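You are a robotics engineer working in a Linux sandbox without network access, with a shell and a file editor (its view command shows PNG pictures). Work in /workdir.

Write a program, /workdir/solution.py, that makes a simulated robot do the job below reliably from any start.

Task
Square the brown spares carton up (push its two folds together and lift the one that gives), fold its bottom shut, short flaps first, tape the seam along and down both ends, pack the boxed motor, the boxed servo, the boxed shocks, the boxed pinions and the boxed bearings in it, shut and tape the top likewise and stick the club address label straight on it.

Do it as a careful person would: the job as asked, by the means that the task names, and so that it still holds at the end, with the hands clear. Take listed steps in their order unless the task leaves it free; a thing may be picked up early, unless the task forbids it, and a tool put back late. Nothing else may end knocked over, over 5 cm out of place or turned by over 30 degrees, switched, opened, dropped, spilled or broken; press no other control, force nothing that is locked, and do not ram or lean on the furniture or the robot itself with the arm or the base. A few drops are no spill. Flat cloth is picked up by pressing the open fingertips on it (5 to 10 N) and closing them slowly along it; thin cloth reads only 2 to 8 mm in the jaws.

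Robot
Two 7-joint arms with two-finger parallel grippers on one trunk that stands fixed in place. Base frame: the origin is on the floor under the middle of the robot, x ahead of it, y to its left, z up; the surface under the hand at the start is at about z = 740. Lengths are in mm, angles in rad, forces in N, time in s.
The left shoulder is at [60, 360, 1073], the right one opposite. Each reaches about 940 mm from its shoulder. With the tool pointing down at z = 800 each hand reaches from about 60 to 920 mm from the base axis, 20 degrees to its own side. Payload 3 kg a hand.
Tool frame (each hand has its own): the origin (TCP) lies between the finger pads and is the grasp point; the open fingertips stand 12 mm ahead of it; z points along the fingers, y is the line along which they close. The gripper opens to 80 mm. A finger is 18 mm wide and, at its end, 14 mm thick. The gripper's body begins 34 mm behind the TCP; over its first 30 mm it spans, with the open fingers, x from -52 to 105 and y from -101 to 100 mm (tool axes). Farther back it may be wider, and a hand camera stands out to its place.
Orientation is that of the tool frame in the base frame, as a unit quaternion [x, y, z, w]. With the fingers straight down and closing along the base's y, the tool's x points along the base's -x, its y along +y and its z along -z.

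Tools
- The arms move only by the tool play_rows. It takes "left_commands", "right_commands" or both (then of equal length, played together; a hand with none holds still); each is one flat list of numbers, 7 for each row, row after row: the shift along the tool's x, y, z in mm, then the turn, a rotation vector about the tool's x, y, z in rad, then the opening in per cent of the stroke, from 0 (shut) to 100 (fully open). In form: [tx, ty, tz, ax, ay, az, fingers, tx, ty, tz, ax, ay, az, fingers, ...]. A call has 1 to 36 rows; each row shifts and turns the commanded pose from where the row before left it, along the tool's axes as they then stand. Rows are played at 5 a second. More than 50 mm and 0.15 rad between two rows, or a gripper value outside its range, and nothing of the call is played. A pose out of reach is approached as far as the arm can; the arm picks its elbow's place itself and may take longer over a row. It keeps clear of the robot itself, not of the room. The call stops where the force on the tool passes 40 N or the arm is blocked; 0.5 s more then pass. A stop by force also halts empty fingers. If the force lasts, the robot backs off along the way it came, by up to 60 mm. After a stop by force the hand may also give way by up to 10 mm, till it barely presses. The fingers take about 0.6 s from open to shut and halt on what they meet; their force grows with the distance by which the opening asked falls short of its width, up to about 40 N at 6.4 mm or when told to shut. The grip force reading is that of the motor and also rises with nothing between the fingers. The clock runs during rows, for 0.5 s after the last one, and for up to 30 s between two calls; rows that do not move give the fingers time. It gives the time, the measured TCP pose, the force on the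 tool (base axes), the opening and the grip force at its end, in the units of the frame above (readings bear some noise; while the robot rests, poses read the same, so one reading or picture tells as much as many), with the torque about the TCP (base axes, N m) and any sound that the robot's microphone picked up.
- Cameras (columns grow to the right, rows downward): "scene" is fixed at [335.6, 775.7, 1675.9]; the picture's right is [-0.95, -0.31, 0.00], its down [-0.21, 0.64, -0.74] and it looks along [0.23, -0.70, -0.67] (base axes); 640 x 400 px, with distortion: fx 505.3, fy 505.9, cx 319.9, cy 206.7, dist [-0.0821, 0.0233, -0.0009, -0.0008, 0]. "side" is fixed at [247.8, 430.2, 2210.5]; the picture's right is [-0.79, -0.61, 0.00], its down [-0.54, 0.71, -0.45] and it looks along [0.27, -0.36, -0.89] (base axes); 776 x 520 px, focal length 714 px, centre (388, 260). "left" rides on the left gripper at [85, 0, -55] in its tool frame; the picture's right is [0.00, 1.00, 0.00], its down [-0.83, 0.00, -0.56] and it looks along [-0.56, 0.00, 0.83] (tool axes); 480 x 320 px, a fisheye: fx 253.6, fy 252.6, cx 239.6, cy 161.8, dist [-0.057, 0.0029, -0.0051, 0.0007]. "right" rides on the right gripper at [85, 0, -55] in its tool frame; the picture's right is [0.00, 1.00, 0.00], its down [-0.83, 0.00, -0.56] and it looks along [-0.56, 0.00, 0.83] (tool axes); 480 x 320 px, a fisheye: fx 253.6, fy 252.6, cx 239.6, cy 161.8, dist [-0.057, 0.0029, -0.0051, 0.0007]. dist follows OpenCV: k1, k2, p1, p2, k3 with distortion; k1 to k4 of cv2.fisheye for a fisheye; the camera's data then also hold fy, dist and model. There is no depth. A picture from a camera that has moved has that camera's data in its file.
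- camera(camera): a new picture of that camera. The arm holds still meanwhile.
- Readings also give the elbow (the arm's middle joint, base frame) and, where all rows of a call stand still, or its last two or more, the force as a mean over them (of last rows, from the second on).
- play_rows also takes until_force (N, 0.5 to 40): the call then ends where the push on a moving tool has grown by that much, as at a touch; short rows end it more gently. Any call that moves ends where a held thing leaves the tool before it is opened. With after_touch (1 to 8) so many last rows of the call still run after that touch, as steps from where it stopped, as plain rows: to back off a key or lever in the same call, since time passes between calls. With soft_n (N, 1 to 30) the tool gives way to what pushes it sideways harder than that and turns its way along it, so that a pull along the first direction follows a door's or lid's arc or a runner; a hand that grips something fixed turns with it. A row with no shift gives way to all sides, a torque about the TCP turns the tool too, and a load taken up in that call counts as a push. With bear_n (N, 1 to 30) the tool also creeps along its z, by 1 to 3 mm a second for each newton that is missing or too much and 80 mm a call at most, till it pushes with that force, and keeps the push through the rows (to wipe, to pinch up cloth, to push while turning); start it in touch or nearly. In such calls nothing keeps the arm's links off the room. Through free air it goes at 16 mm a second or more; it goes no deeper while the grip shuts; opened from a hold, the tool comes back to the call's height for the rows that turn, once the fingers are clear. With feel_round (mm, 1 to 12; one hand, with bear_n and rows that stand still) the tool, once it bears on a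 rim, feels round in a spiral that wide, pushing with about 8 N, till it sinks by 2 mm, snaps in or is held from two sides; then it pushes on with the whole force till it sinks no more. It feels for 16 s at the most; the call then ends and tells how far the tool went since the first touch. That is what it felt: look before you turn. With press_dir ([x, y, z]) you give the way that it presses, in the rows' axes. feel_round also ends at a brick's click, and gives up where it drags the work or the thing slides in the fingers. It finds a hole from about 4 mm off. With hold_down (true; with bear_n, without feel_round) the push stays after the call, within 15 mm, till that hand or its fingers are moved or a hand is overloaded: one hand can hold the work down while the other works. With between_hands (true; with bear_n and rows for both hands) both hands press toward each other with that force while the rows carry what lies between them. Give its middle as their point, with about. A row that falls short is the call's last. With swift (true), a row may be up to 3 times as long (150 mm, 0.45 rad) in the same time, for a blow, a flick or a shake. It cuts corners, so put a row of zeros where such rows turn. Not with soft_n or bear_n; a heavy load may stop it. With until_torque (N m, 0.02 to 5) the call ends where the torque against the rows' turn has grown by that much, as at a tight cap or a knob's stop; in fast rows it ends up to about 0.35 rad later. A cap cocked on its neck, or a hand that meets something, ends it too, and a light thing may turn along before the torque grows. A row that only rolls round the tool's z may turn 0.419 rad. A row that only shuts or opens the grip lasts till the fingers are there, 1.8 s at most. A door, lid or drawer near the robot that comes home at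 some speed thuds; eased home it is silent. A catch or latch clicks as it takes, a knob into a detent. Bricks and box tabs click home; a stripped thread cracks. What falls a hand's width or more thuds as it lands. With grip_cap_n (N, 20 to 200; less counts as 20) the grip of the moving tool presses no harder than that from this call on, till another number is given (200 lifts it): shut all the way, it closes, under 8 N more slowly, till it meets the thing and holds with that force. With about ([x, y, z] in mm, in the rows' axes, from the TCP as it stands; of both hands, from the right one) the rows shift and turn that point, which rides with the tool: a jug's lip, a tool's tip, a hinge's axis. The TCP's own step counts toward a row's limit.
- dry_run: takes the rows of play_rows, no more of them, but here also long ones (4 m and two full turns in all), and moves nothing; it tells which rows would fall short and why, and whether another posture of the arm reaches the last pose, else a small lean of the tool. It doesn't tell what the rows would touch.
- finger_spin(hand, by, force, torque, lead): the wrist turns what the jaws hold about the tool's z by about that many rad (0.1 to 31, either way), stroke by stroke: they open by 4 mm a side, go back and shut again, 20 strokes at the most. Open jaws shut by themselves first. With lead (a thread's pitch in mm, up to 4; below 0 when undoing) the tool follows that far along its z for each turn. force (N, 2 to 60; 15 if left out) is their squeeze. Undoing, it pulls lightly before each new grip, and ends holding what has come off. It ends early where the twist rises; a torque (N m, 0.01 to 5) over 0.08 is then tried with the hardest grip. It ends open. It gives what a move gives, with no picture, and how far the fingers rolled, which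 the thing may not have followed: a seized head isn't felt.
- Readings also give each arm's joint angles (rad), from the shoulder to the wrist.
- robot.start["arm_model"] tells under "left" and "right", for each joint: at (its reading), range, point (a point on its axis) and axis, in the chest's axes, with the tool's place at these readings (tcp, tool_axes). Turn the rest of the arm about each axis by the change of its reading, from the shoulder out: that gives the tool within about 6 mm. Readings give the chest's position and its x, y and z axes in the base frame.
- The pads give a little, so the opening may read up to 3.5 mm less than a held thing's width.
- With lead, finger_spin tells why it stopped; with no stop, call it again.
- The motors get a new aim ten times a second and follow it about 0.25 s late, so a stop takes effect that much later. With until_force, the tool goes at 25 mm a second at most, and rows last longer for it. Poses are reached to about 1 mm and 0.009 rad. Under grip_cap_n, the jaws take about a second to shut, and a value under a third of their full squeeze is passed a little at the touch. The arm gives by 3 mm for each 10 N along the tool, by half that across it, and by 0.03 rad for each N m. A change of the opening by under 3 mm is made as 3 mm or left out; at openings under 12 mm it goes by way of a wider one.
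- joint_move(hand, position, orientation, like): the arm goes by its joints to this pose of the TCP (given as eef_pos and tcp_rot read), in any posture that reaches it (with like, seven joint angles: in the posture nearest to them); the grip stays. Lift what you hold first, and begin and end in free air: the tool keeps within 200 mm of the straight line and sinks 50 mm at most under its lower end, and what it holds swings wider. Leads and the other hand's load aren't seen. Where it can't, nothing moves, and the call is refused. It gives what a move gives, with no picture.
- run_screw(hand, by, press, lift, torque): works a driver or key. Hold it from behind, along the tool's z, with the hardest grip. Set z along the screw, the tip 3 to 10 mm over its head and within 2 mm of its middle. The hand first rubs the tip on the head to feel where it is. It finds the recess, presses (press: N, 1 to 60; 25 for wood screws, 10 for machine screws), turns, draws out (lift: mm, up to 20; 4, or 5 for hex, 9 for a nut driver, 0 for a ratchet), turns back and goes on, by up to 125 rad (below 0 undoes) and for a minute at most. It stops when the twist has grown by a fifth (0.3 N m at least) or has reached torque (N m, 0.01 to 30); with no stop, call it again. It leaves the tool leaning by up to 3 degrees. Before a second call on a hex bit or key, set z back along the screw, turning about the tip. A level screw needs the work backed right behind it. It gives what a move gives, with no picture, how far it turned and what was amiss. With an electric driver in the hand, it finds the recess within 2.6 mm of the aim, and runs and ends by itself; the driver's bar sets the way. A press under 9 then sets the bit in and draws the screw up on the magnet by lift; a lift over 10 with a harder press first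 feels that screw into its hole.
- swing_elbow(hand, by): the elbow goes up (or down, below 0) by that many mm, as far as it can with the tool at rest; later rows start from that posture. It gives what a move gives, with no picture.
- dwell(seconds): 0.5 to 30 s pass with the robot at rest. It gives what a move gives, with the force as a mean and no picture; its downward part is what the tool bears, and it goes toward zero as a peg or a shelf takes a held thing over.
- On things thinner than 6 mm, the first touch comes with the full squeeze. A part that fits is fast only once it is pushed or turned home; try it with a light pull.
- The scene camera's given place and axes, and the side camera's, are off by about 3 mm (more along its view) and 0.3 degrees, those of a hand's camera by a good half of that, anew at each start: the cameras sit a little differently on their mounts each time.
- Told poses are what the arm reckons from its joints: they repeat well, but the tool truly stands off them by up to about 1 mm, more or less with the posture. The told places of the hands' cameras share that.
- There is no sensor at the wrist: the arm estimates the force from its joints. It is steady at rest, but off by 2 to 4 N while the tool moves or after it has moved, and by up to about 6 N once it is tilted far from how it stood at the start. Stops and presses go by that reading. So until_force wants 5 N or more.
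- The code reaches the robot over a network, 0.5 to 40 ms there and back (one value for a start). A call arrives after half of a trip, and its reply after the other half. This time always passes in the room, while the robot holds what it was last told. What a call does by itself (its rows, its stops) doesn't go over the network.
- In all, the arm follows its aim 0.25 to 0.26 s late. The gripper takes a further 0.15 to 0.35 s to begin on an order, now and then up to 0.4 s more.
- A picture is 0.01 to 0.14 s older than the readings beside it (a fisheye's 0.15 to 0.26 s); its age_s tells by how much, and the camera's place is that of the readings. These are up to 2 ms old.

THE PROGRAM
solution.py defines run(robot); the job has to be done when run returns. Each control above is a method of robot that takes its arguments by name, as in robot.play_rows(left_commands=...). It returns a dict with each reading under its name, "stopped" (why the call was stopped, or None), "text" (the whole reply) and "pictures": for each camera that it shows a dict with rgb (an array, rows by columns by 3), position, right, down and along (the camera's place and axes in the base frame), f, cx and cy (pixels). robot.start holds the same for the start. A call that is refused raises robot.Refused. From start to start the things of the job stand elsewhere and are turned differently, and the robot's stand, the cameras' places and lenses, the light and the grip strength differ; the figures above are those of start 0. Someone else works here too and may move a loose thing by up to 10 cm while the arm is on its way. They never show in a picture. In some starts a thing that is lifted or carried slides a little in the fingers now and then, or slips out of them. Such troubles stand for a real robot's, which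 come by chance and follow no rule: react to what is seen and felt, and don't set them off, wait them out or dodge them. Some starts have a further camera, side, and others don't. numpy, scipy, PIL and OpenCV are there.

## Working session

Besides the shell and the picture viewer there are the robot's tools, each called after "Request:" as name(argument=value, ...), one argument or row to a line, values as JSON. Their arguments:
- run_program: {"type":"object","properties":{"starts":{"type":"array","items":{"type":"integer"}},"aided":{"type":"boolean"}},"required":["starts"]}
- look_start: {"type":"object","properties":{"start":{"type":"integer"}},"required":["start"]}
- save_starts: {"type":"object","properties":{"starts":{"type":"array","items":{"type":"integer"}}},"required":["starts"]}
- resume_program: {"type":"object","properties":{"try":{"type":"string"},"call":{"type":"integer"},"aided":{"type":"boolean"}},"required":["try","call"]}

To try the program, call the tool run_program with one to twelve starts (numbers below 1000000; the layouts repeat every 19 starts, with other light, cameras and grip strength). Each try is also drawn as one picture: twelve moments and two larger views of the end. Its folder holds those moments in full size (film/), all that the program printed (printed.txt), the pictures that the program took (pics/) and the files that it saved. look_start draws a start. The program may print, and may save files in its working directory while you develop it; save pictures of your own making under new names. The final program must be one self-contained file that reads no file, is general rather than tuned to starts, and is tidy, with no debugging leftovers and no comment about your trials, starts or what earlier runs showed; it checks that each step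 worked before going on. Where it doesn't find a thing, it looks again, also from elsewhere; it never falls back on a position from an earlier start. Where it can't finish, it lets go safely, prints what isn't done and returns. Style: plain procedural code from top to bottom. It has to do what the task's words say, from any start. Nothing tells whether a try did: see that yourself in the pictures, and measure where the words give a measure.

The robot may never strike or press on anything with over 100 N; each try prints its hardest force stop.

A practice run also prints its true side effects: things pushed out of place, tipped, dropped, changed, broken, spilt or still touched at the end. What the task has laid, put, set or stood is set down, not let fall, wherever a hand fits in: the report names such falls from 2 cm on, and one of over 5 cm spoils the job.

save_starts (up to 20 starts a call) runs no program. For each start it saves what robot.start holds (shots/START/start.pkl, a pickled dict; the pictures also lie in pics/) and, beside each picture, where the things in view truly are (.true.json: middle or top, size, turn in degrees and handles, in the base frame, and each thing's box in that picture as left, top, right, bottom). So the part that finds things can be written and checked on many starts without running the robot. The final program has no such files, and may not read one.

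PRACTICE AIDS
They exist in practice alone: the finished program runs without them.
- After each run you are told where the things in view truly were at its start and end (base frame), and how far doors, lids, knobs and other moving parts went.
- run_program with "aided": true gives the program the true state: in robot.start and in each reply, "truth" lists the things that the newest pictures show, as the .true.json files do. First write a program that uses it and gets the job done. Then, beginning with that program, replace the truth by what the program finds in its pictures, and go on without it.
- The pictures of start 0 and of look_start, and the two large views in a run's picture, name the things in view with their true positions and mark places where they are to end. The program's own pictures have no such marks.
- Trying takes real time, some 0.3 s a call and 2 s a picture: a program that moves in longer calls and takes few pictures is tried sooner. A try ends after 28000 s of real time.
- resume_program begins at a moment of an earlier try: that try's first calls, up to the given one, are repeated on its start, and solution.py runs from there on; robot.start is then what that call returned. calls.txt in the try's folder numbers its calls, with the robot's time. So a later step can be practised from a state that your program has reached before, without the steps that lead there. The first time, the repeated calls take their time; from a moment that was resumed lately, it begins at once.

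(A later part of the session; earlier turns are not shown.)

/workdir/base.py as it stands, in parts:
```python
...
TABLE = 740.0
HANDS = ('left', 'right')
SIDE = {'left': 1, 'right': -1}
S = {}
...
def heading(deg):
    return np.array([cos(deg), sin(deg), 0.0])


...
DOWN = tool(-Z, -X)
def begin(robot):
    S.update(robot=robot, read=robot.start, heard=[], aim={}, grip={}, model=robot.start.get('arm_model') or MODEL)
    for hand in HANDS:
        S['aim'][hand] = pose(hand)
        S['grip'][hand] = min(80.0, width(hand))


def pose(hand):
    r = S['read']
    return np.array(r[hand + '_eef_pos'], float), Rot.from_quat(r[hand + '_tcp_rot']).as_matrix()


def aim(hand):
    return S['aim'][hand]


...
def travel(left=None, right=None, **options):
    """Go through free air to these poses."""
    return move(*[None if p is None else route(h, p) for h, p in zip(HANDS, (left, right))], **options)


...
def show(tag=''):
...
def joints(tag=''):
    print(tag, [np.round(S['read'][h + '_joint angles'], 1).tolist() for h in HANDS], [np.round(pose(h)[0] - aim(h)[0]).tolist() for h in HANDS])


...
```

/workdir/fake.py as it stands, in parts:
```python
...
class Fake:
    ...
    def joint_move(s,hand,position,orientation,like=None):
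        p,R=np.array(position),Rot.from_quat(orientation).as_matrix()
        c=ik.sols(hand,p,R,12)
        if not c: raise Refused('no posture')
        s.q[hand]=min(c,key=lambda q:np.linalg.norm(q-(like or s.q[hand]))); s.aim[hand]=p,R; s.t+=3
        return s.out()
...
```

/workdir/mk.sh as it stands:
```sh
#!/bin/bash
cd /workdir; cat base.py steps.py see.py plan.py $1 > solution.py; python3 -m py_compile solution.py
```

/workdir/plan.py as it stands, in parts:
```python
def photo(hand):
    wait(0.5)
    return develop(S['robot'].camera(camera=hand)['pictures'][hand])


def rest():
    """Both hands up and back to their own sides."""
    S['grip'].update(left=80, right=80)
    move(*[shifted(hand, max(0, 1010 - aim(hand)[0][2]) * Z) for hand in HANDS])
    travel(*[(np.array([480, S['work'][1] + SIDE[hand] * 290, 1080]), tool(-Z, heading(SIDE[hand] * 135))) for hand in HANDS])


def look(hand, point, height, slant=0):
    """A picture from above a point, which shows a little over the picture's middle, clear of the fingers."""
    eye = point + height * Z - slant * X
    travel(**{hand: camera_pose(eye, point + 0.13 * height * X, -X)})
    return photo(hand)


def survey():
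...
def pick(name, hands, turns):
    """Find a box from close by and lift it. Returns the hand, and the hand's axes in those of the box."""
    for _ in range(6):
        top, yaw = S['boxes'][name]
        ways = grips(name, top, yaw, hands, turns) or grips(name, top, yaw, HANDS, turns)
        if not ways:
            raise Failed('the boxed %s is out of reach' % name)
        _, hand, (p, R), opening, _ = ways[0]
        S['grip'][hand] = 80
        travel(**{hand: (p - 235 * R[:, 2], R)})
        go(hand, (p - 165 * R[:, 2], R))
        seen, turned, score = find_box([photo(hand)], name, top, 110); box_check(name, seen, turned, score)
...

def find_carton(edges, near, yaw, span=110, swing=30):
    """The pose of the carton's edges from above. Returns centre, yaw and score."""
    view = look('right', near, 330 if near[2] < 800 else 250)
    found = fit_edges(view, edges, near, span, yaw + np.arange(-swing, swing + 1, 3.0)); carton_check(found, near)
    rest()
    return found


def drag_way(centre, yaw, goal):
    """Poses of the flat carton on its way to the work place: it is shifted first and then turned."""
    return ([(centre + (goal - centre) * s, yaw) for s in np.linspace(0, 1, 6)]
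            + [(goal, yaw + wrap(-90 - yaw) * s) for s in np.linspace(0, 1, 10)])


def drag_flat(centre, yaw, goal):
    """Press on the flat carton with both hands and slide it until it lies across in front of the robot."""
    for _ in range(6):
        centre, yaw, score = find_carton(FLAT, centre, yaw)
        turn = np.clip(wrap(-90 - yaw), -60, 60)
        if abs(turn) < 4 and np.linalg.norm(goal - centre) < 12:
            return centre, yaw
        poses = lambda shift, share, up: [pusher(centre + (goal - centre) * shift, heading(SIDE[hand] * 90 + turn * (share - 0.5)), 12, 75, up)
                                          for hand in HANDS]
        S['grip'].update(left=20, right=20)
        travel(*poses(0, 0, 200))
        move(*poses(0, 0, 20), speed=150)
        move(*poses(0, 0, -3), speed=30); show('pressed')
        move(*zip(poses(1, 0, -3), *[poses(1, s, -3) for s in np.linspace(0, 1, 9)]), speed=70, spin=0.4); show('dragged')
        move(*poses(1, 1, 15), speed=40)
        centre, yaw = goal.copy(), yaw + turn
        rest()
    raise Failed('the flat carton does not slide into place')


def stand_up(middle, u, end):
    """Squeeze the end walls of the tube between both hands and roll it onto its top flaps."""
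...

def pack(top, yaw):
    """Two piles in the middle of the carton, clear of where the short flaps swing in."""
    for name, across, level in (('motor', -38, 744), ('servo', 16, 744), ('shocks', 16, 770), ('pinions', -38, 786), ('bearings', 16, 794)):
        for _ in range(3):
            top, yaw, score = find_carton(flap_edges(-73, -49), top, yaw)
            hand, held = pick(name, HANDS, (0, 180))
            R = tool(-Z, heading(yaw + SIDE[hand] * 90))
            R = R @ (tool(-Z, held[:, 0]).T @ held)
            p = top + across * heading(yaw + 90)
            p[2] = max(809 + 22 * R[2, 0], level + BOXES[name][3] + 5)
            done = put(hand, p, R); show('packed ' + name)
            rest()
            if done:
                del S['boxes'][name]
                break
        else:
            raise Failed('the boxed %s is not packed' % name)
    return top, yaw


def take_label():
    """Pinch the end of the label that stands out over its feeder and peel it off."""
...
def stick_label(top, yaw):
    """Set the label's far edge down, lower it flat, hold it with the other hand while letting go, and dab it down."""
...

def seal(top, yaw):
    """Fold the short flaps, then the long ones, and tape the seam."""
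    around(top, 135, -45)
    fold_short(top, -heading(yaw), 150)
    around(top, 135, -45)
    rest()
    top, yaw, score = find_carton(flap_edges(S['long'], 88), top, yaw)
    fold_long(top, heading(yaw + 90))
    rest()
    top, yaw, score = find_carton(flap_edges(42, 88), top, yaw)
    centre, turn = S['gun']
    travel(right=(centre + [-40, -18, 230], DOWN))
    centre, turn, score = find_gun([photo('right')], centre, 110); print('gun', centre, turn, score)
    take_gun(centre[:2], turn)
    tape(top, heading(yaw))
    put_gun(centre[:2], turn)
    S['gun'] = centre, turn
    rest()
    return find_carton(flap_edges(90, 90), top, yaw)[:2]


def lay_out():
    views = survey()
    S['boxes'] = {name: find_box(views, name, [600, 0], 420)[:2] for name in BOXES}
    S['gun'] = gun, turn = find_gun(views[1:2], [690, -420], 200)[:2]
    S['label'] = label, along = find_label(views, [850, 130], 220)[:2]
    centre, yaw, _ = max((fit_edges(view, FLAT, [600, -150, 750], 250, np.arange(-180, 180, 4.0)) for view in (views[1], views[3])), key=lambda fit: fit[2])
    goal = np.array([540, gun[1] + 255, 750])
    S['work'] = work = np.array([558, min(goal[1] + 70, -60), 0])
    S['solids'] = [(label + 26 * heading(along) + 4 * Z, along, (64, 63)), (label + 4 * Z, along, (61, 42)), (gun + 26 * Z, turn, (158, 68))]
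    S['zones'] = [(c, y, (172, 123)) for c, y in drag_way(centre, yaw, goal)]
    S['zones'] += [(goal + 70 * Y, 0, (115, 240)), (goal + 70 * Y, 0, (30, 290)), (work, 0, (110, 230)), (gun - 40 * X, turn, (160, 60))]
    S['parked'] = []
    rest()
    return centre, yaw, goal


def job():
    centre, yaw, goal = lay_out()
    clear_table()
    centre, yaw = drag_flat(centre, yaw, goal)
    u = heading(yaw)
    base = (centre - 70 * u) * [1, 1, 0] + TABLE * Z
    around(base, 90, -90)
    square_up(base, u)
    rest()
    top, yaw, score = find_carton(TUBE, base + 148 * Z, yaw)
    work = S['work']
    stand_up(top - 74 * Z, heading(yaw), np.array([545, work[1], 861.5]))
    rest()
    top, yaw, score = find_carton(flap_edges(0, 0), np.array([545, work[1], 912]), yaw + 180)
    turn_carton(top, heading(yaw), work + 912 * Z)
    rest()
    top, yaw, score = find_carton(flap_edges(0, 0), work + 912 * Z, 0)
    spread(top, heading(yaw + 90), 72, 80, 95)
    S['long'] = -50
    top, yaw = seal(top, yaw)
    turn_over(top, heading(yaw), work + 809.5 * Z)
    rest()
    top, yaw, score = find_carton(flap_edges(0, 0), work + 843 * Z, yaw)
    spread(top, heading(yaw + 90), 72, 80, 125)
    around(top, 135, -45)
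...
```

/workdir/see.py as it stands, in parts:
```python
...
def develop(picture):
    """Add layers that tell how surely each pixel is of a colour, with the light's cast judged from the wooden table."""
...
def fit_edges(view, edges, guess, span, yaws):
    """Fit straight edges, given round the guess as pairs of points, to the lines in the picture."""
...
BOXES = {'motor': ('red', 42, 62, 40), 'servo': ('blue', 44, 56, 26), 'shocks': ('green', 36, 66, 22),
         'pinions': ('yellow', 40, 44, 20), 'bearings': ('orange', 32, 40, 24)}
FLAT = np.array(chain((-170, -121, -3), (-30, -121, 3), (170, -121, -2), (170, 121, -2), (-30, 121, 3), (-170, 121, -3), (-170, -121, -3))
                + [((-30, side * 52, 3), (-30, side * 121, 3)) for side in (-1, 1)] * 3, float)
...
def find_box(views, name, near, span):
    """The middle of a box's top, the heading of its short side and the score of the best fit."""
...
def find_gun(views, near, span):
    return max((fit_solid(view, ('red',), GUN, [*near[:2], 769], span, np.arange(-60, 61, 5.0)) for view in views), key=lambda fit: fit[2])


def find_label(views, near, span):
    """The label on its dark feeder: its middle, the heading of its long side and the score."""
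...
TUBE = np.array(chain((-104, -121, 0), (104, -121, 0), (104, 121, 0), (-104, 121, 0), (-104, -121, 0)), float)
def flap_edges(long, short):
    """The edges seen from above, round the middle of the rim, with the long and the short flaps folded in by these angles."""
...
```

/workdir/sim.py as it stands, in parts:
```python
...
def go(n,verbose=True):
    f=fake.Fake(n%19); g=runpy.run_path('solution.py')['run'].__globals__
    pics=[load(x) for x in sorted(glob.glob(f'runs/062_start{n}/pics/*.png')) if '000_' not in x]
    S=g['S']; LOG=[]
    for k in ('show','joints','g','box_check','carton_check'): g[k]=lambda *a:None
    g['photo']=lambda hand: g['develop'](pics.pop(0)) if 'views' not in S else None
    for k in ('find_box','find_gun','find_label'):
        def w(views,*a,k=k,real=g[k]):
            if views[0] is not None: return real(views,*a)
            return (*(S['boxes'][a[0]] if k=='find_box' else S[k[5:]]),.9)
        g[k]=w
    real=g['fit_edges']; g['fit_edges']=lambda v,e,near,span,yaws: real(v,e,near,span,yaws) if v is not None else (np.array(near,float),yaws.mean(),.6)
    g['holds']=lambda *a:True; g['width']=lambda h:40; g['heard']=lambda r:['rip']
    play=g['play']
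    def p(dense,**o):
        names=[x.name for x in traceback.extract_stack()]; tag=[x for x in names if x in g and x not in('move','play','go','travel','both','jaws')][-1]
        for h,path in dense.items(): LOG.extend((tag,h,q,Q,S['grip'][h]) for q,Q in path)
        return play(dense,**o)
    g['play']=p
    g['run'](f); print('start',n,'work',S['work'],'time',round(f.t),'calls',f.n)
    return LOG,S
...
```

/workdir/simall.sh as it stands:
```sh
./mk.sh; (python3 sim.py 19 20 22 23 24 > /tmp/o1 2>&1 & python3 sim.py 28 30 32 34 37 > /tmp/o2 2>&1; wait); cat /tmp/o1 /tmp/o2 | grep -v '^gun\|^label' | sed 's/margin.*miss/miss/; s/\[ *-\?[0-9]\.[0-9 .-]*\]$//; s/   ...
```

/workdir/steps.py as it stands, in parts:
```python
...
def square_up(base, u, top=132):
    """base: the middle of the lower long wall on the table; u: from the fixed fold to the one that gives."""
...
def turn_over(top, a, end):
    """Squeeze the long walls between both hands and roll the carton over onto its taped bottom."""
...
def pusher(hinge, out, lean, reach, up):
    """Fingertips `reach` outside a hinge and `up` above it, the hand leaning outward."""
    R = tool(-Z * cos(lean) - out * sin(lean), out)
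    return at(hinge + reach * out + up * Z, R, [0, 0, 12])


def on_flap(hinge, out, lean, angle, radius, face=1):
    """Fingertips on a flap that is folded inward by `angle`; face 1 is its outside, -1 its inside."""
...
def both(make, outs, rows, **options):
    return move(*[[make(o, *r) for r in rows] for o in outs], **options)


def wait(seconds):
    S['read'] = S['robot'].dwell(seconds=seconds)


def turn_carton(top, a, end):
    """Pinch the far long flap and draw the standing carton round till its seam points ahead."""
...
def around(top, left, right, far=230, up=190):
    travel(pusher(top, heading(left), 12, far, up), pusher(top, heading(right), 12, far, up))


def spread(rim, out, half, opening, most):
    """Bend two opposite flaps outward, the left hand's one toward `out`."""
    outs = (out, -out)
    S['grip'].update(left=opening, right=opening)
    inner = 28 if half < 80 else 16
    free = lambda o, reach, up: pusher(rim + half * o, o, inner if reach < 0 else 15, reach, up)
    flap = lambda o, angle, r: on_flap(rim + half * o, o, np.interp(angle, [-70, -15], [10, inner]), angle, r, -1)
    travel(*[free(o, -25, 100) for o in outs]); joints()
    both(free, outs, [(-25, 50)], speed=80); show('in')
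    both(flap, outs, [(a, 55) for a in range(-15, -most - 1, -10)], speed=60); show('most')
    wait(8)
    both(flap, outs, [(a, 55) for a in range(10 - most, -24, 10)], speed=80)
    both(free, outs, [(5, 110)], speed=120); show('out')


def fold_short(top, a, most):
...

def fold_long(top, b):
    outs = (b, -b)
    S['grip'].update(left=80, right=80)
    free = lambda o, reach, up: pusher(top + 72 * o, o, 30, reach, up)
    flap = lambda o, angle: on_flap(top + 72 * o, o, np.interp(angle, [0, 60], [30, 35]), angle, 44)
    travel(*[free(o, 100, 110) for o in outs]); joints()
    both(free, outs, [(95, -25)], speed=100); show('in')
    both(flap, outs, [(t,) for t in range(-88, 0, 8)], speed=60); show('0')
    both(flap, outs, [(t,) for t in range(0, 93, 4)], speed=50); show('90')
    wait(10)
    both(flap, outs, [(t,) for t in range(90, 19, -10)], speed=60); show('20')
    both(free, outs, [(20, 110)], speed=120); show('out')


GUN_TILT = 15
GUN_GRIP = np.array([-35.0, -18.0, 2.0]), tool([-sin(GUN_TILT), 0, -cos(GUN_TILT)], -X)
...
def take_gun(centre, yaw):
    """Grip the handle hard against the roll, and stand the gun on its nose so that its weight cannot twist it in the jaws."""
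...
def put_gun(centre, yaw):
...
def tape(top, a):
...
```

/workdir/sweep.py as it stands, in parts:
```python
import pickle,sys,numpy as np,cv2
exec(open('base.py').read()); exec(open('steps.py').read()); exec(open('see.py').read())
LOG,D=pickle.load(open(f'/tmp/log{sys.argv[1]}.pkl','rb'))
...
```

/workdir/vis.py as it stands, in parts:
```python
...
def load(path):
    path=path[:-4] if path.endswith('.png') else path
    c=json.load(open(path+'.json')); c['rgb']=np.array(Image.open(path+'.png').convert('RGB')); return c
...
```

Request:
run_program(
  starts=[8],
  aided=true,
)

```text
start 8: the program ran to its end; ended at 369 s after 195 calls; force stops 1, the hardest at 42 N; side effects: spares carton back bottom is still touched; spares carton front bottom is still touched; carton gun is still touched; picture: runs/063_start8/film.png
truly, at the start (base frame, mm): brown spares carton middle [549.0, -82.0, 742.0], turned -92.0 degrees; boxed motor middle [483.0, 188.0, 760.0], turned 128.0 degrees; brown spares carton inside top [504.0, -81.0, 813.0], turned -92.0 degrees; boxed servo middle [605.0, 142.0, 753.0], turned -39.0 degrees; boxed shocks middle [710.0, 103.0, 751.0], turned 34.0 degrees; boxed pinions middle [419.0, 65.0, 750.0], turned -47.0 degrees; boxed bearings middle [762.0, -72.0, 752.0], turned -163.0 degrees; club address label middle [848.0, 153.0, 815.0], turned -89.0 degrees; brown spares carton back top flap middle [630.0, -225.0, 751.0], turned to 0.0 degrees (shut 90.0, open 0.0); brown spares carton right top flap middle [625.0, -255.0, 744.0], turned to -0.0 degrees (shut 90.0, open 0.0); brown spares carton back wall middle [544.0, -222.0, 751.0], turned to 178.0 degrees (shut 90.0, open 0.0); brown spares carton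 right wall middle [543.0, -253.0, 744.0], turned to 2.0 degrees (shut 90.0, open 0.0); red tape gun middle [674.0, -398.0, 769.0], turned 10.0 degrees; brown spares carton front top flap middle [635.0, -85.0, 742.0], turned to 0.0 degrees (shut 90.0, open 0.0); brown spares carton back bottom flap middle [458.0, -219.0, 751.0], turned to 0.0 degrees (shut 90.0, open 0.0); brown spares carton left top flap middle [632.0, -55.0, 748.0], turned to 0.0 degrees (shut 90.0, open 0.0)
truly, at the end (base frame, mm): brown spares carton middle [544.0, -235.0, 861.0], turned 0.0 degrees; boxed motor middle [450.0, 224.0, 760.0], turned 135.0 degrees; brown spares carton inside top [544.0, -164.0, 906.0], turned 0.0 degrees; boxed servo middle [380.0, 164.0, 753.0], turned 45.0 degrees; boxed shocks middle [751.0, 94.0, 751.0], turned 1.0 degrees; boxed pinions middle [380.0, 84.0, 750.0], turned 46.0 degrees; boxed bearings middle [452.0, 334.0, 752.0], turned -91.0 degrees; club address label middle [848.0, 153.0, 815.0], turned -89.0 degrees; brown spares carton left bottom flap middle [481.0, -165.0, 909.0], turned to 89.3 degrees (shut 90.0, open 0.0); red tape gun middle [790.0, -134.0, 938.0], turned 177.0 degrees; brown spares carton left wall middle [445.0, -163.0, 861.0], turned to 87.3 degrees (shut 90.0, open 0.0); brown spares carton back bottom flap middle [551.0, -81.0, 946.0], turned to -17.1 degrees (shut 90.0, open 0.0); brown spares carton front bottom flap middle [544.0, -201.0, 921.0], turned to 75.3 degrees (shut 90.0, open 0.0); brown spares carton back wall middle [551.0, -92.0, 861.0], turned to 92.7 degrees (shut 90.0, open 0.0); brown spares carton left top flap middle [445.0, -163.0, 779.0], turned to -0.0 degrees (shut 90.0, open 0.0); brown spares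 carton back top flap middle [551.0, -91.0, 775.0], turned to -1.2 degrees (shut 90.0, open 0.0)
truly, parts that move: brown spares carton back top flap turns from 90 (shut) to 0 (open) degrees: 0 at the start, -1.2 to 0.6 on the way, -1.2 at the end; brown spares carton right top flap turns from 90 (shut) to 0 (open) degrees: -0 at the start, -0 to -0 on the way, 0 at the end; brown spares carton back wall turns from 90 (shut) to 0 (open) degrees: 178 at the start, 45.9 to 178 on the way, 92.7 at the end; brown spares carton right wall turns from 90 (shut) to 0 (open) degrees: 2 at the start, 2 to 134.1 on the way, 87.2 at the end; brown spares carton front top flap turns from 90 (shut) to 0 (open) degrees: 0 at the start, 0 to 2.1 on the way, 1.1 at the end; brown spares carton back bottom flap turns from 90 (shut) to 0 (open) degrees: 0 at the start, -92 to 5.5 on the way, -17.1 at the end; brown spares carton left top flap turns from 90 (shut) to 0 (open) degrees: 0 at the start, 0 to 0 on the way, -0 at the end; rear left buggy wheel turns from 0 (shut) to 360 (open) degrees: -0 at the start, -0 to -0 on the way, -0 at the end
=-54 Kw=92 fbf=-54 lbf=87 lw=88 rbf=89 rtf=0 rw=88 | L [1 0 0] R [ 0  1 -1]
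out C[551, -151, 861] y0 t90 I[551, -79, 906] y0 Kbf=-54 Kw=92 fbf=-54 lbf=87 lw=88 rbf=89 rtf=0 rw=88 | L [1 0 0] R [ 0  0 -1]
carton [548. -79. 912.] -0.0 0.48 off [-6. -3.]
  truth C[551, -151, 861] y0 t90 I[551, -79, 906] y0 Kbf=-54 Kw=92 fbf=-54 lbf=87 lw=88 rbf=89 rtf=0 rw=88 | L [0 0 0] R [ 0  1 -1]
 [[-0.0, -0.0, 0.4, 2.2, 0.7, 0.8, -1.7], [0.6, -0.1, -0.5, 2.3, 0.6, 0.9, -1.9]] [[1.0, -1.0, 2.0], [0.0, 1.0, -0.0]]
in C[551, -151, 861] y0 t90 I[551, -79, 906] y0 Kbf=-54 Ktf=0 Kw=92 fbf=-54 ftf=1 lbf=87 lw=88 rbf=89 | L [-2 -1  1] R [0 0 1]
0 C[548, -147, 881] y0 t86 I[549, -79, 930] y0 Kbf=-24 Ktf=0 Kw=92 fbf=-14 lbf=87 lw=88 rbf=89 rw=88 | L [1 4 0] R [ 0 -6 -1]
90 C[546, -205, 861] y0 t90 I[546, -133, 906] y0 Kbf=6 Ktf=-1 Kw=93 fbf=60 lbf=89 lw=87 rbf=89 rw=87 | L [0 2 2] R [1 0 3]
20 C[546, -200, 861] y0 t90 I[546, -129, 907] y0 Kbf=4 Ktf=1 Kw=93 fbf=30 lbf=89 lw=87 rbf=89 rw=87 | L [-1 -1  1] R [1 1 0]
out C[546, -200, 861] y0 t90 I[546, -128, 906] y0 Kbf=4 Kw=93 fbf=29 ftf=1 lbf=89 lw=87 rbf=89 rw=87 | L [-1  0  0] R [0 0 0]
carton [ 548. -127.  912.] -1.0 0.22 off [  0. -48.]
  truth C[546, -200, 861] y0 t90 I[546, -128, 906] y0 Kbf=4 Ktf=1 Kw=93 fbf=29 lbf=89 lw=87 rbf=89 rw=87 | L [ 0  0 -1] R [-1  1  0]
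gun [ 672.86477592 -397.72955185  769.        ] 10.555555555555555 0.6911513209342957
at gun w 44.1 0.0 F [0. 1. 1.] T -0.1 L [ 0. -1.  1.] [ 1.8  0.9 -0.4]
grip w 22.0 24.4 F [0. 1. 2.] T 0.1 L [ 0. -1.  0.] [ 1.8  0.9 -0.4]
raised w 21.9 23.9 F [-0.  0. -6.] T 0.2 L [-1. -0. -1.] [1.8 1.8 0.1]
lifted w 21.9 24.0 F [-0. -1. -7.] T -0.1 L [ 0. -0.  0.] [2.  2.  0.7]
  !! stopped in row 10 (left hand): the force on the tool passed its limit at 42 N (the readings are from after the stop); the commanded pose is now the measured one
47 0.0 [] w 22.0 24.2 F [ 5. -2. -6.] T -0.7 L [-1.  0.  7.] [1.4 1.5 1.5]
47 1.5 [] w 22.0 23.9 F [ 6. -2. -5.] T -0.8 L [-2.  0.  8.] [1.4 1.5 1.5]
47 3.0 [] w 22.0 24.1 F [ 6. -2. -6.] T -0.9 L [-2.  0.  7.] [1.4 1.5 1.5]
47 4.5 [] w 22.2 24.5 F [ 7. -2. -6.] T -1.0 L [-2.  0.  8.] [1.4 1.5 1.5]
47 6.0 [] w 22.4 24.5 F [ 7. -2. -6.] T -1.0 L [-3.  0.  8.] [1.4 1.5 1.5]
47 7.5 [] w 22.6 23.8 F [ 9. -2. -4.] T -1.0 L [-4.  0.  8.] [1.4 1.5 1.5]
47 9.0 [] w 22.6 24.2 F [ 9. -2. -4.] T -1.2 L [-4.  0.  8.] [1.4 1.5 1.5]
47 10.5 [] w 23.0 24.2 F [ 8. -2. -5.] T -1.2 L [-4.  0.  8.] [1.4 1.5 1.5]
Not done: the tape does not take on an end wall
```

```bash
cd /workdir
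grep -A1 '^carton\|^box\|^park\|^pressed\|^dragged' runs/063*/printed.txt | grep '^carton\|^box\|^park\|^pressed\|^dragged\|truth' | sed 's/ [Kflr][tb]f=[-0-9]*//g; s/ Kw=[0-9]*//; s/ lw=[0-9]*//' | cut -c1-110 | head -32; grep -n 'camera' runs/063*/calls.txt | tail -8 | cut -c1-60
```

```text
box motor [484. 190.] 129 0.93
park motor left [450 224] 135 0.2
box pinions [421.  64.] 43 0.87
park pinions left [380  84] 135 0.2
box shocks [709. 104.] 32 0.94
park shocks left [750  94] 0 0.4
box servo [606. 144.] 140 0.9
park servo left [380 164] 225 0.2
box bearings [764. -74.] 108 0.8
park bearings left [450 334] 180 0.2
carton [ 544. -156.  750.] -91.7 0.46 off [-4. -4.]
  truth I[504, -81, 813] y-92 rw=2 | L [ 0 -1  1] R [0 0 1]
carton [546. -99. 888.] -91.7 0.32 off [ -0. -13.]
  truth I[503, -92, 813] y-92 rw=91 | L [ 0 -1  1] R [1 0 0]
carton [542. -76. 912.] 88.7 0.4 off [-3.  0.]
  truth I[544, -74, 906] y-91 rw=89 | L [ 1  0 -2] R [0 0 0]
carton [554. -76. 912.] -1.7 0.38 off [-4. -1.]
  truth C[535, -147, 861] y0 t90 I[536, -75, 906] y0 rw=82 | L [ 1 -2  0] R [0 1 0]
carton [548. -79. 912.] -0.0 0.48 off [-6. -3.]
  truth C[551, -151, 861] y0 t90 I[551, -79, 906] y0 rw=88 | L [0 0 0] R [ 0  1 -1]
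carton [ 548. -127.  912.] -1.0 0.22 off [  0. -48.]
  truth C[546, -200, 861] y0 t90 I[546, -128, 906] y0 rw=87 | L [ 0  0 -1] R [-1  1  0]
73:73 113.6 s camera
88:88 142.2 s camera
108:108 196.5 s camera
122:122 225.3 s camera
135:135 246.7 s camera
158:158 303.8 s camera
172:172 335.2 s camera
177:177 340.9 s camera
```

```bash
cd /workdir && python3 - <<'E'
s=open('steps.py').read()
s=s.replace("def spread(rim, out, half, opening, most):","def spread(rim, out, half, opening, most, seconds):").replace("    wait(8)\n","    wait(seconds)\n")
old=s[s.index("def fold_long"):s.index("GUN_TILT = 15")]
new='''def fold_long(top, b, loaded):
    """Flaps that are spread wide are scooped up from below; that would lift the empty carton, whose flaps get a level push."""
    outs, lean = (b, -b), 30 if loaded else 12
    S['grip'].update(left=80, right=80)
    free = lambda o, reach, up: pusher(top + 72 * o, o, lean, reach, up)
    flap = lambda o, angle: on_flap(top + 72 * o, o, np.interp(angle, [0, 60], [lean, 35]), angle, 43)
    travel(*[free(o, 100 if loaded else 78, 110) for o in outs]); joints()
    if loaded:
        both(free, outs, [(95, -25)], speed=100); show('in')
        both(flap, outs, [(t,) for t in range(-88, 0, 8)], speed=60); show('0')
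    else:
        both(free, outs, [(78, 32)], speed=100); show('in')
        both(free, outs, [(30, 38)], speed=60)
    both(flap, outs, [(t,) for t in range(0, 93, 4)], speed=50); show('90')
    wait(10)
    both(flap, outs, [(t,) for t in range(90, 19, -10)], speed=60)
    both(free, outs, [(20, 110)], speed=120); show('out')


'''
s=s.replace(old,new)
open('steps.py','w').write(s)

s=open('plan.py').read()
s=s.replace("""heading(SIDE[hand] * 135))) for hand in HANDS])
""","""heading(SIDE[hand] * 135))) for hand in HANDS])
    for hand in HANDS:
        angles = S['read'][hand + '_joint angles']
        if max(abs(angles[0]), abs(angles[2])) > 1.3:
            p, R = aim(hand); print('posture', hand, np.round(angles, 1))
            S['read'] = S['robot'].joint_move(hand=hand, position=p.tolist(), orientation=Rot.from_matrix(R).as_quat().tolist(),
                                              like=[0, -0.2, 0, 2.3, 0, 0.9, -0.8])
            S['aim'][hand] = pose(hand)
""")
old=s[s.index("def find_carton"):s.index("def drag_way")]
new='''def find_carton(edges, near=None, yaw=None):
    """Look down on the carton, fit these edges to it and keep its pose."""
    near, yaw = S['carton'] if near is None else (near, yaw)
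    view = look('right', near, 330 if near[2] < 800 else 250)
    centre, yaw, score = fit_edges(view, edges, near, 110, yaw + np.arange(-30, 31, 3.0)); carton_check((centre, yaw, score), near)
    rest()
    S['carton'] = centre, yaw
    return centre, yaw


'''
s=s.replace(old,new)
s=s.replace("def drag_flat(centre, yaw, goal):","def drag_flat():").replace("""    for _ in range(6):
        centre, yaw, score = find_carton(FLAT, centre, yaw)""","""    goal = S['goal']
    for _ in range(6):
        centre, yaw = find_carton(FLAT)""").replace("            return centre, yaw\n        poses","            return\n        poses").replace("centre, yaw = goal.copy(), yaw + turn","S['carton'] = goal, yaw + turn")
s=s.replace("def pack(top, yaw):","def pack():").replace("top, yaw, score = find_carton(flap_edges(-73, -49), top, yaw)","top, yaw = find_carton(flap_edges(-73, -49))").replace("""is not packed' % name)
    return top, yaw
""","""is not packed' % name)
""")
s=s[:s.index("def seal(")]+'''def lay_out():
    views = survey()
    S['boxes'] = {name: find_box(views, name, [600, 0], 420)[:2] for name in BOXES}
    S['gun'] = gun, turn = find_gun(views[1:2], [690, -420], 200)[:2]
    S['label'] = label, along = find_label(views, [850, 130], 220)[:2]
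    centre, yaw, _ = max((fit_edges(view, FLAT, [600, -150, 750], 250, np.arange(-180, 180, 4.0)) for view in (views[1], views[3])), key=lambda fit: fit[2])
    S['carton'] = centre, yaw
    S['goal'] = goal = np.array([540, gun[1] + 255, 750])
    S['work'] = work = np.array([558, np.clip(goal[1] + 70, -170, -70), 0])
    S['solids'] = [(label + 26 * heading(along) + 4 * Z, along, (64, 63)), (label + 4 * Z, along, (61, 42)), (gun + 26 * Z, turn, (158, 68))]
    S['zones'] = [(c, y, (172, 123)) for c, y in drag_way(centre, yaw, goal)]
    S['zones'] += [(goal + 70 * Y, 0, (115, 240)), (goal + 70 * Y, 0, (30, 290)), (work, 0, (110, 230)), (gun - 40 * X, turn, (160, 60))]
    S['parked'] = []
    rest()


def square():
    centre, yaw = S['carton']
    base = (centre - 70 * heading(yaw)) * [1, 1, 0] + TABLE * Z
    around(base + 100 * Z, 90, -90)
    square_up(base, heading(yaw))
    rest()
    find_carton(TUBE, base + 148 * Z, yaw)


def bottom_up():
    (top, yaw), work = S['carton'], S['work']
    stand_up(top - 74 * Z, heading(yaw), work + 861.5 * Z)
    rest()
    top, yaw = find_carton(flap_edges(0, 0), work + 912 * Z, yaw + 180)
    turn_carton(top, heading(yaw), work + 912 * Z)
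    rest()
    top, yaw = find_carton(flap_edges(0, 0), work + 912 * Z, 0)
    spread(top, heading(yaw + 90), 72, 80, 95, 0.5)
    rest()


def fold(loaded):
    top, yaw = find_carton(flap_edges(-73, -49) if loaded else flap_edges(-46, 0))
    around(top, 135, -45)
    fold_short(top, -heading(yaw), 150)
    around(top, 135, -45)
    rest()
    top, yaw = find_carton(flap_edges(-73 if loaded else -46, 88))
    fold_long(top, heading(yaw + 90), loaded)
    rest()


def seal():
    top, yaw = find_carton(flap_edges(42, 88))
    centre, turn = S['gun']
    travel(right=(centre + [-40, -18, 230], DOWN))
    centre, turn, score = find_gun([photo('right')], centre, 110); print('gun', np.round(centre), round(turn, 1), round(score, 2))
    take_gun(centre[:2], turn)
    photo('right')
    tape(top, heading(yaw))
    put_gun(centre[:2], turn)
    S['gun'] = centre, turn
    rest()
    find_carton(flap_edges(90, 90))


def top_up():
    (top, yaw), work = S['carton'], S['work']
    turn_over(top, heading(yaw), work + 809.5 * Z)
    rest()
    top, yaw = find_carton(flap_edges(0, 0), work + 843 * Z, yaw)
    spread(top, heading(yaw + 90), 72, 80, 125, 8)
    around(top, 135, -45)
    spread(top - 4 * Z, -heading(yaw), 102, 60, 85, 8)
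    around(top, 135, -45)
    rest()
    S['solids'] += [(top + z * Z, yaw, half) for z, half in ((57, (165, 80)), (32, (110, 148)))]


def label():
    take_label()
    stick_label(*S['carton'])
    look('right', S['carton'][0], 250)
    rest()


STEPS = [('find the things', lay_out), ('make room', clear_table), ('lay the flat carton across', drag_flat), ('square it up', square),
         ('stand it bottom up', bottom_up), ('fold the bottom', lambda: fold(False)), ('tape the bottom', seal), ('turn it top up', top_up),
         ('pack the boxes', pack), ('fold the top', lambda: fold(True)), ('tape the top', seal), ('stick the label on', label)]
'''
open('plan.py','w').write(s)
E
cat > dev.py <<'E'


import pickle
RESUME = None
FAKE = False
class Counting:
    def __init__(s, robot, n): s.r, s.n, s.start, s.Refused = robot, n, robot.start, robot.Refused
    def __getattr__(s, k):
        def f(**a):
            s.n += 1
            return getattr(s.r, k)(**a)
        return f
def run(robot):
    robot = Counting(robot, 0); begin(robot); first = 0
    if RESUME:
        D = pickle.load(open('/workdir/runs/%s/state%d.pkl' % RESUME, 'rb')); first = RESUME[1]; robot.n = D.pop('n')
        if 'views' in D: D['views'] = [develop(v) for v in D['views']]
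        S.update(D)
    for k, (name, step) in list(enumerate(STEPS))[first:]:
        if not FAKE:
            D = {a: b for a, b in S.items() if a not in ('robot', 'read')}; D['n'] = robot.n
            if 'views' in D: D['views'] = [{a: b for a, b in v.items() if a == 'rgb' or np.ndim(b) < 2} for v in D['views']]
            pickle.dump(D, open('state%d.pkl' % k, 'wb')); print('== %d %s call %d' % (k, name, robot.n))
        try:
            step()
        except Failed as trouble:
            print('Not done:', trouble); break
    if not FAKE: open('log.txt', 'w').write(''.join(LOG))
LOG = []
_print = print
def print(*a):
    line = ' '.join(str(x) for x in a); LOG.append(line + '\n')
    if FAKE or line.startswith(('Not done', '  !!')): _print(line[:150])
    else: open('log.txt', 'a').write(line + '\n')
def box_check(name, seen, turned, score):
    print('box', name, seen if seen is None else np.round(seen[:2]), round(turned), round(score, 2))
def carton_check(found, near):
    print('carton', np.round(found[0]), round(found[1], 1), round(found[2], 2), 'off', np.round(found[0] - near)[:2]); wait(.5); show('  truth')
E
cat > mk.sh <<'E'
#!/bin/bash
# ./mk.sh [run_folder stage]
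cd /workdir; cat base.py steps.py see.py plan.py dev.py > solution.py
if [ -n "$1" ]; then echo "RESUME = ('$1', $2)" >> solution.py; grep "^== $2 " runs/$1/log.txt; fi
python3 -m py_compile solution.py
E
sed -i "s/    S=g\['S'\]; LOG=\[\]/    S=g['S']; LOG=[]; g['FAKE']=True/" sim.py; sed -i "s/grep -v '^gun\\\\|^label'/grep -v '^gun\\\\|^label\\\\|^park\\\\|^posture'/" simall.sh; bash simall.sh
```

```text
19: ; 54 ['pick', 'f'] left miss 16 ; 55 ['pick', 'f'] left miss 18 ; 56 ['pick', 'f'] left miss 81 ; 57 ['pick', 'f'] left miss 83 ; 58 ['jaws', 'f'] left miss 83 ; 59 ['pick', 'f'] left miss 85 ; 60 ['pick', 'f'] left miss 90 ; 61 ['put', 'f'] left miss 55 
20: 
22: ; 68 ['look', 'f'] right miss 65 ; 69 ['rest', 'f'] right miss 69 ; 70 ['rest', 'f'] right miss 411 ; 71 ['drag_flat', 'f'] right miss 414 ; 72 ['drag_flat', 'f'] right miss 354 ; 73 ['drag_flat', 'f'] right miss 172 ; 74 ['drag_flat', 'f'] right miss 315 ; 75 ['drag_flat', 'f'] right miss 315 ; 76 ['rest', 'f'] right miss 3
23: 
24: 
28: 
30: 
32: ; 68 ['look', 'f'] right miss 22 ; 69 ['rest', 'f'] right miss 26 ; 70 ['rest', 'f'] right miss 412 ; 71 ['drag_flat', 'f'] right miss 404 ; 72 ['drag_flat', 'f'] right miss 349 ; 73 ['drag_flat', 'f'] right miss 183 ; 74 ['drag_flat', 'f'] right miss 323 ; 75 ['drag_flat', 'f'] right miss 322 ; 76 ['rest', 'f'] right miss 3
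34: 
37: 
```

Request:
run_program(
  starts=[8],
  aided=true,
)

```text
start 8: the program ran to its end; ended at 379 s after 203 calls; force stops 0; side effects: spares carton back bottom is still touched; carton gun is still touched; picture: runs/064_start8/film.png
truly, at the start (base frame, mm): brown spares carton middle [549.0, -82.0, 742.0], turned -92.0 degrees; boxed motor middle [483.0, 188.0, 760.0], turned 128.0 degrees; brown spares carton inside top [504.0, -81.0, 813.0], turned -92.0 degrees; boxed servo middle [605.0, 142.0, 753.0], turned -39.0 degrees; boxed shocks middle [710.0, 103.0, 751.0], turned 34.0 degrees; boxed pinions middle [419.0, 65.0, 750.0], turned -47.0 degrees; boxed bearings middle [762.0, -72.0, 752.0], turned -163.0 degrees; club address label middle [848.0, 153.0, 815.0], turned -89.0 degrees; brown spares carton back top flap middle [630.0, -225.0, 751.0], turned to 0.0 degrees (shut 90.0, open 0.0); brown spares carton right top flap middle [625.0, -255.0, 744.0], turned to -0.0 degrees (shut 90.0, open 0.0); brown spares carton back wall middle [544.0, -222.0, 751.0], turned to 178.0 degrees (shut 90.0, open 0.0); brown spares carton right wall middle [543.0, -253.0, 744.0], turned to 2.0 degrees (shut 90.0, open 0.0); red tape gun middle [674.0, -398.0, 769.0], turned 10.0 degrees; brown spares carton front top flap middle [635.0, -85.0, 742.0], turned to 0.0 degrees (shut 90.0, open 0.0); brown spares carton back bottom flap middle [458.0, -219.0, 751.0], turned to 0.0 degrees (shut 90.0, open 0.0); brown spares carton left top flap middle [632.0, -55.0, 748.0], turned to 0.0 degrees (shut 90.0, open 0.0)
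truly, at the end (base frame, mm): brown spares carton middle [541.0, -134.0, 861.0], turned -1.0 degrees; boxed motor middle [451.0, 223.0, 760.0], turned 135.0 degrees; brown spares carton inside top [543.0, -62.0, 906.0], turned -1.0 degrees; boxed servo middle [380.0, 163.0, 753.0], turned 46.0 degrees; boxed shocks middle [751.0, 94.0, 751.0], turned 0.0 degrees; boxed pinions middle [380.0, 83.0, 750.0], turned 45.0 degrees; boxed bearings middle [431.0, 314.0, 752.0], turned -1.0 degrees; club address label middle [848.0, 153.0, 815.0], turned -89.0 degrees; red tape gun middle [862.0, 20.0, 969.0], turned 178.0 degrees; brown spares carton back bottom flap middle [547.0, -26.0, 916.0], turned to 84.3 degrees (shut 90.0, open 0.0); brown spares carton back wall middle [548.0, 10.0, 861.0], turned to 91.4 degrees (shut 90.0, open 0.0); brown spares carton left bottom flap middle [478.0, -61.0, 909.0], turned to 89.2 degrees (shut 90.0, open 0.0); brown spares carton front bottom flap middle [542.0, -107.0, 936.0], turned to 48.7 degrees (shut 90.0, open 0.0); brown spares carton left wall middle [443.0, -60.0, 861.0], turned to 88.6 degrees (shut 90.0, open 0.0); brown spares carton back top flap middle [547.0, 7.0, 775.0], turned to 3.6 degrees (shut 90.0, open 0.0); brown spares carton left top flap middle [443.0, -60.0, 779.0], turned to -0.0 degrees (shut 90.0, open 0.0)
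truly, parts that move: brown spares carton back top flap turns from 90 (shut) to 0 (open) degrees: 0 at the start, 0 to 3.6 on the way, 3.6 at the end; brown spares carton right top flap turns from 90 (shut) to 0 (open) degrees: -0 at the start, -0 to -0 on the way, 0 at the end; brown spares carton back wall turns from 90 (shut) to 0 (open) degrees: 178 at the start, 46.1 to 178 on the way, 91.4 at the end; brown spares carton right wall turns from 90 (shut) to 0 (open) degrees: 2 at the start, 2 to 133.9 on the way, 88.7 at the end; brown spares carton front top flap turns from 90 (shut) to 0 (open) degrees: 0 at the start, 0 to 1.5 on the way, 1.1 at the end; brown spares carton back bottom flap turns from 90 (shut) to 0 (open) degrees: 0 at the start, -91.4 to 86.1 on the way, 84.3 at the end; brown spares carton left top flap turns from 90 (shut) to 0 (open) degrees: 0 at the start, 0 to 0 on the way, -0 at the end; rear left buggy wheel turns from 0 (shut) to 360 (open) degrees: -0 at the start, -0 to -0 on the way, -0 at the end
  !! right hand out of reach, approached as far as the arm can: row 10 (row 10: the arm is stretched; short by 9.0 mm and 0.017 rad)
Not done: out of reach
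```

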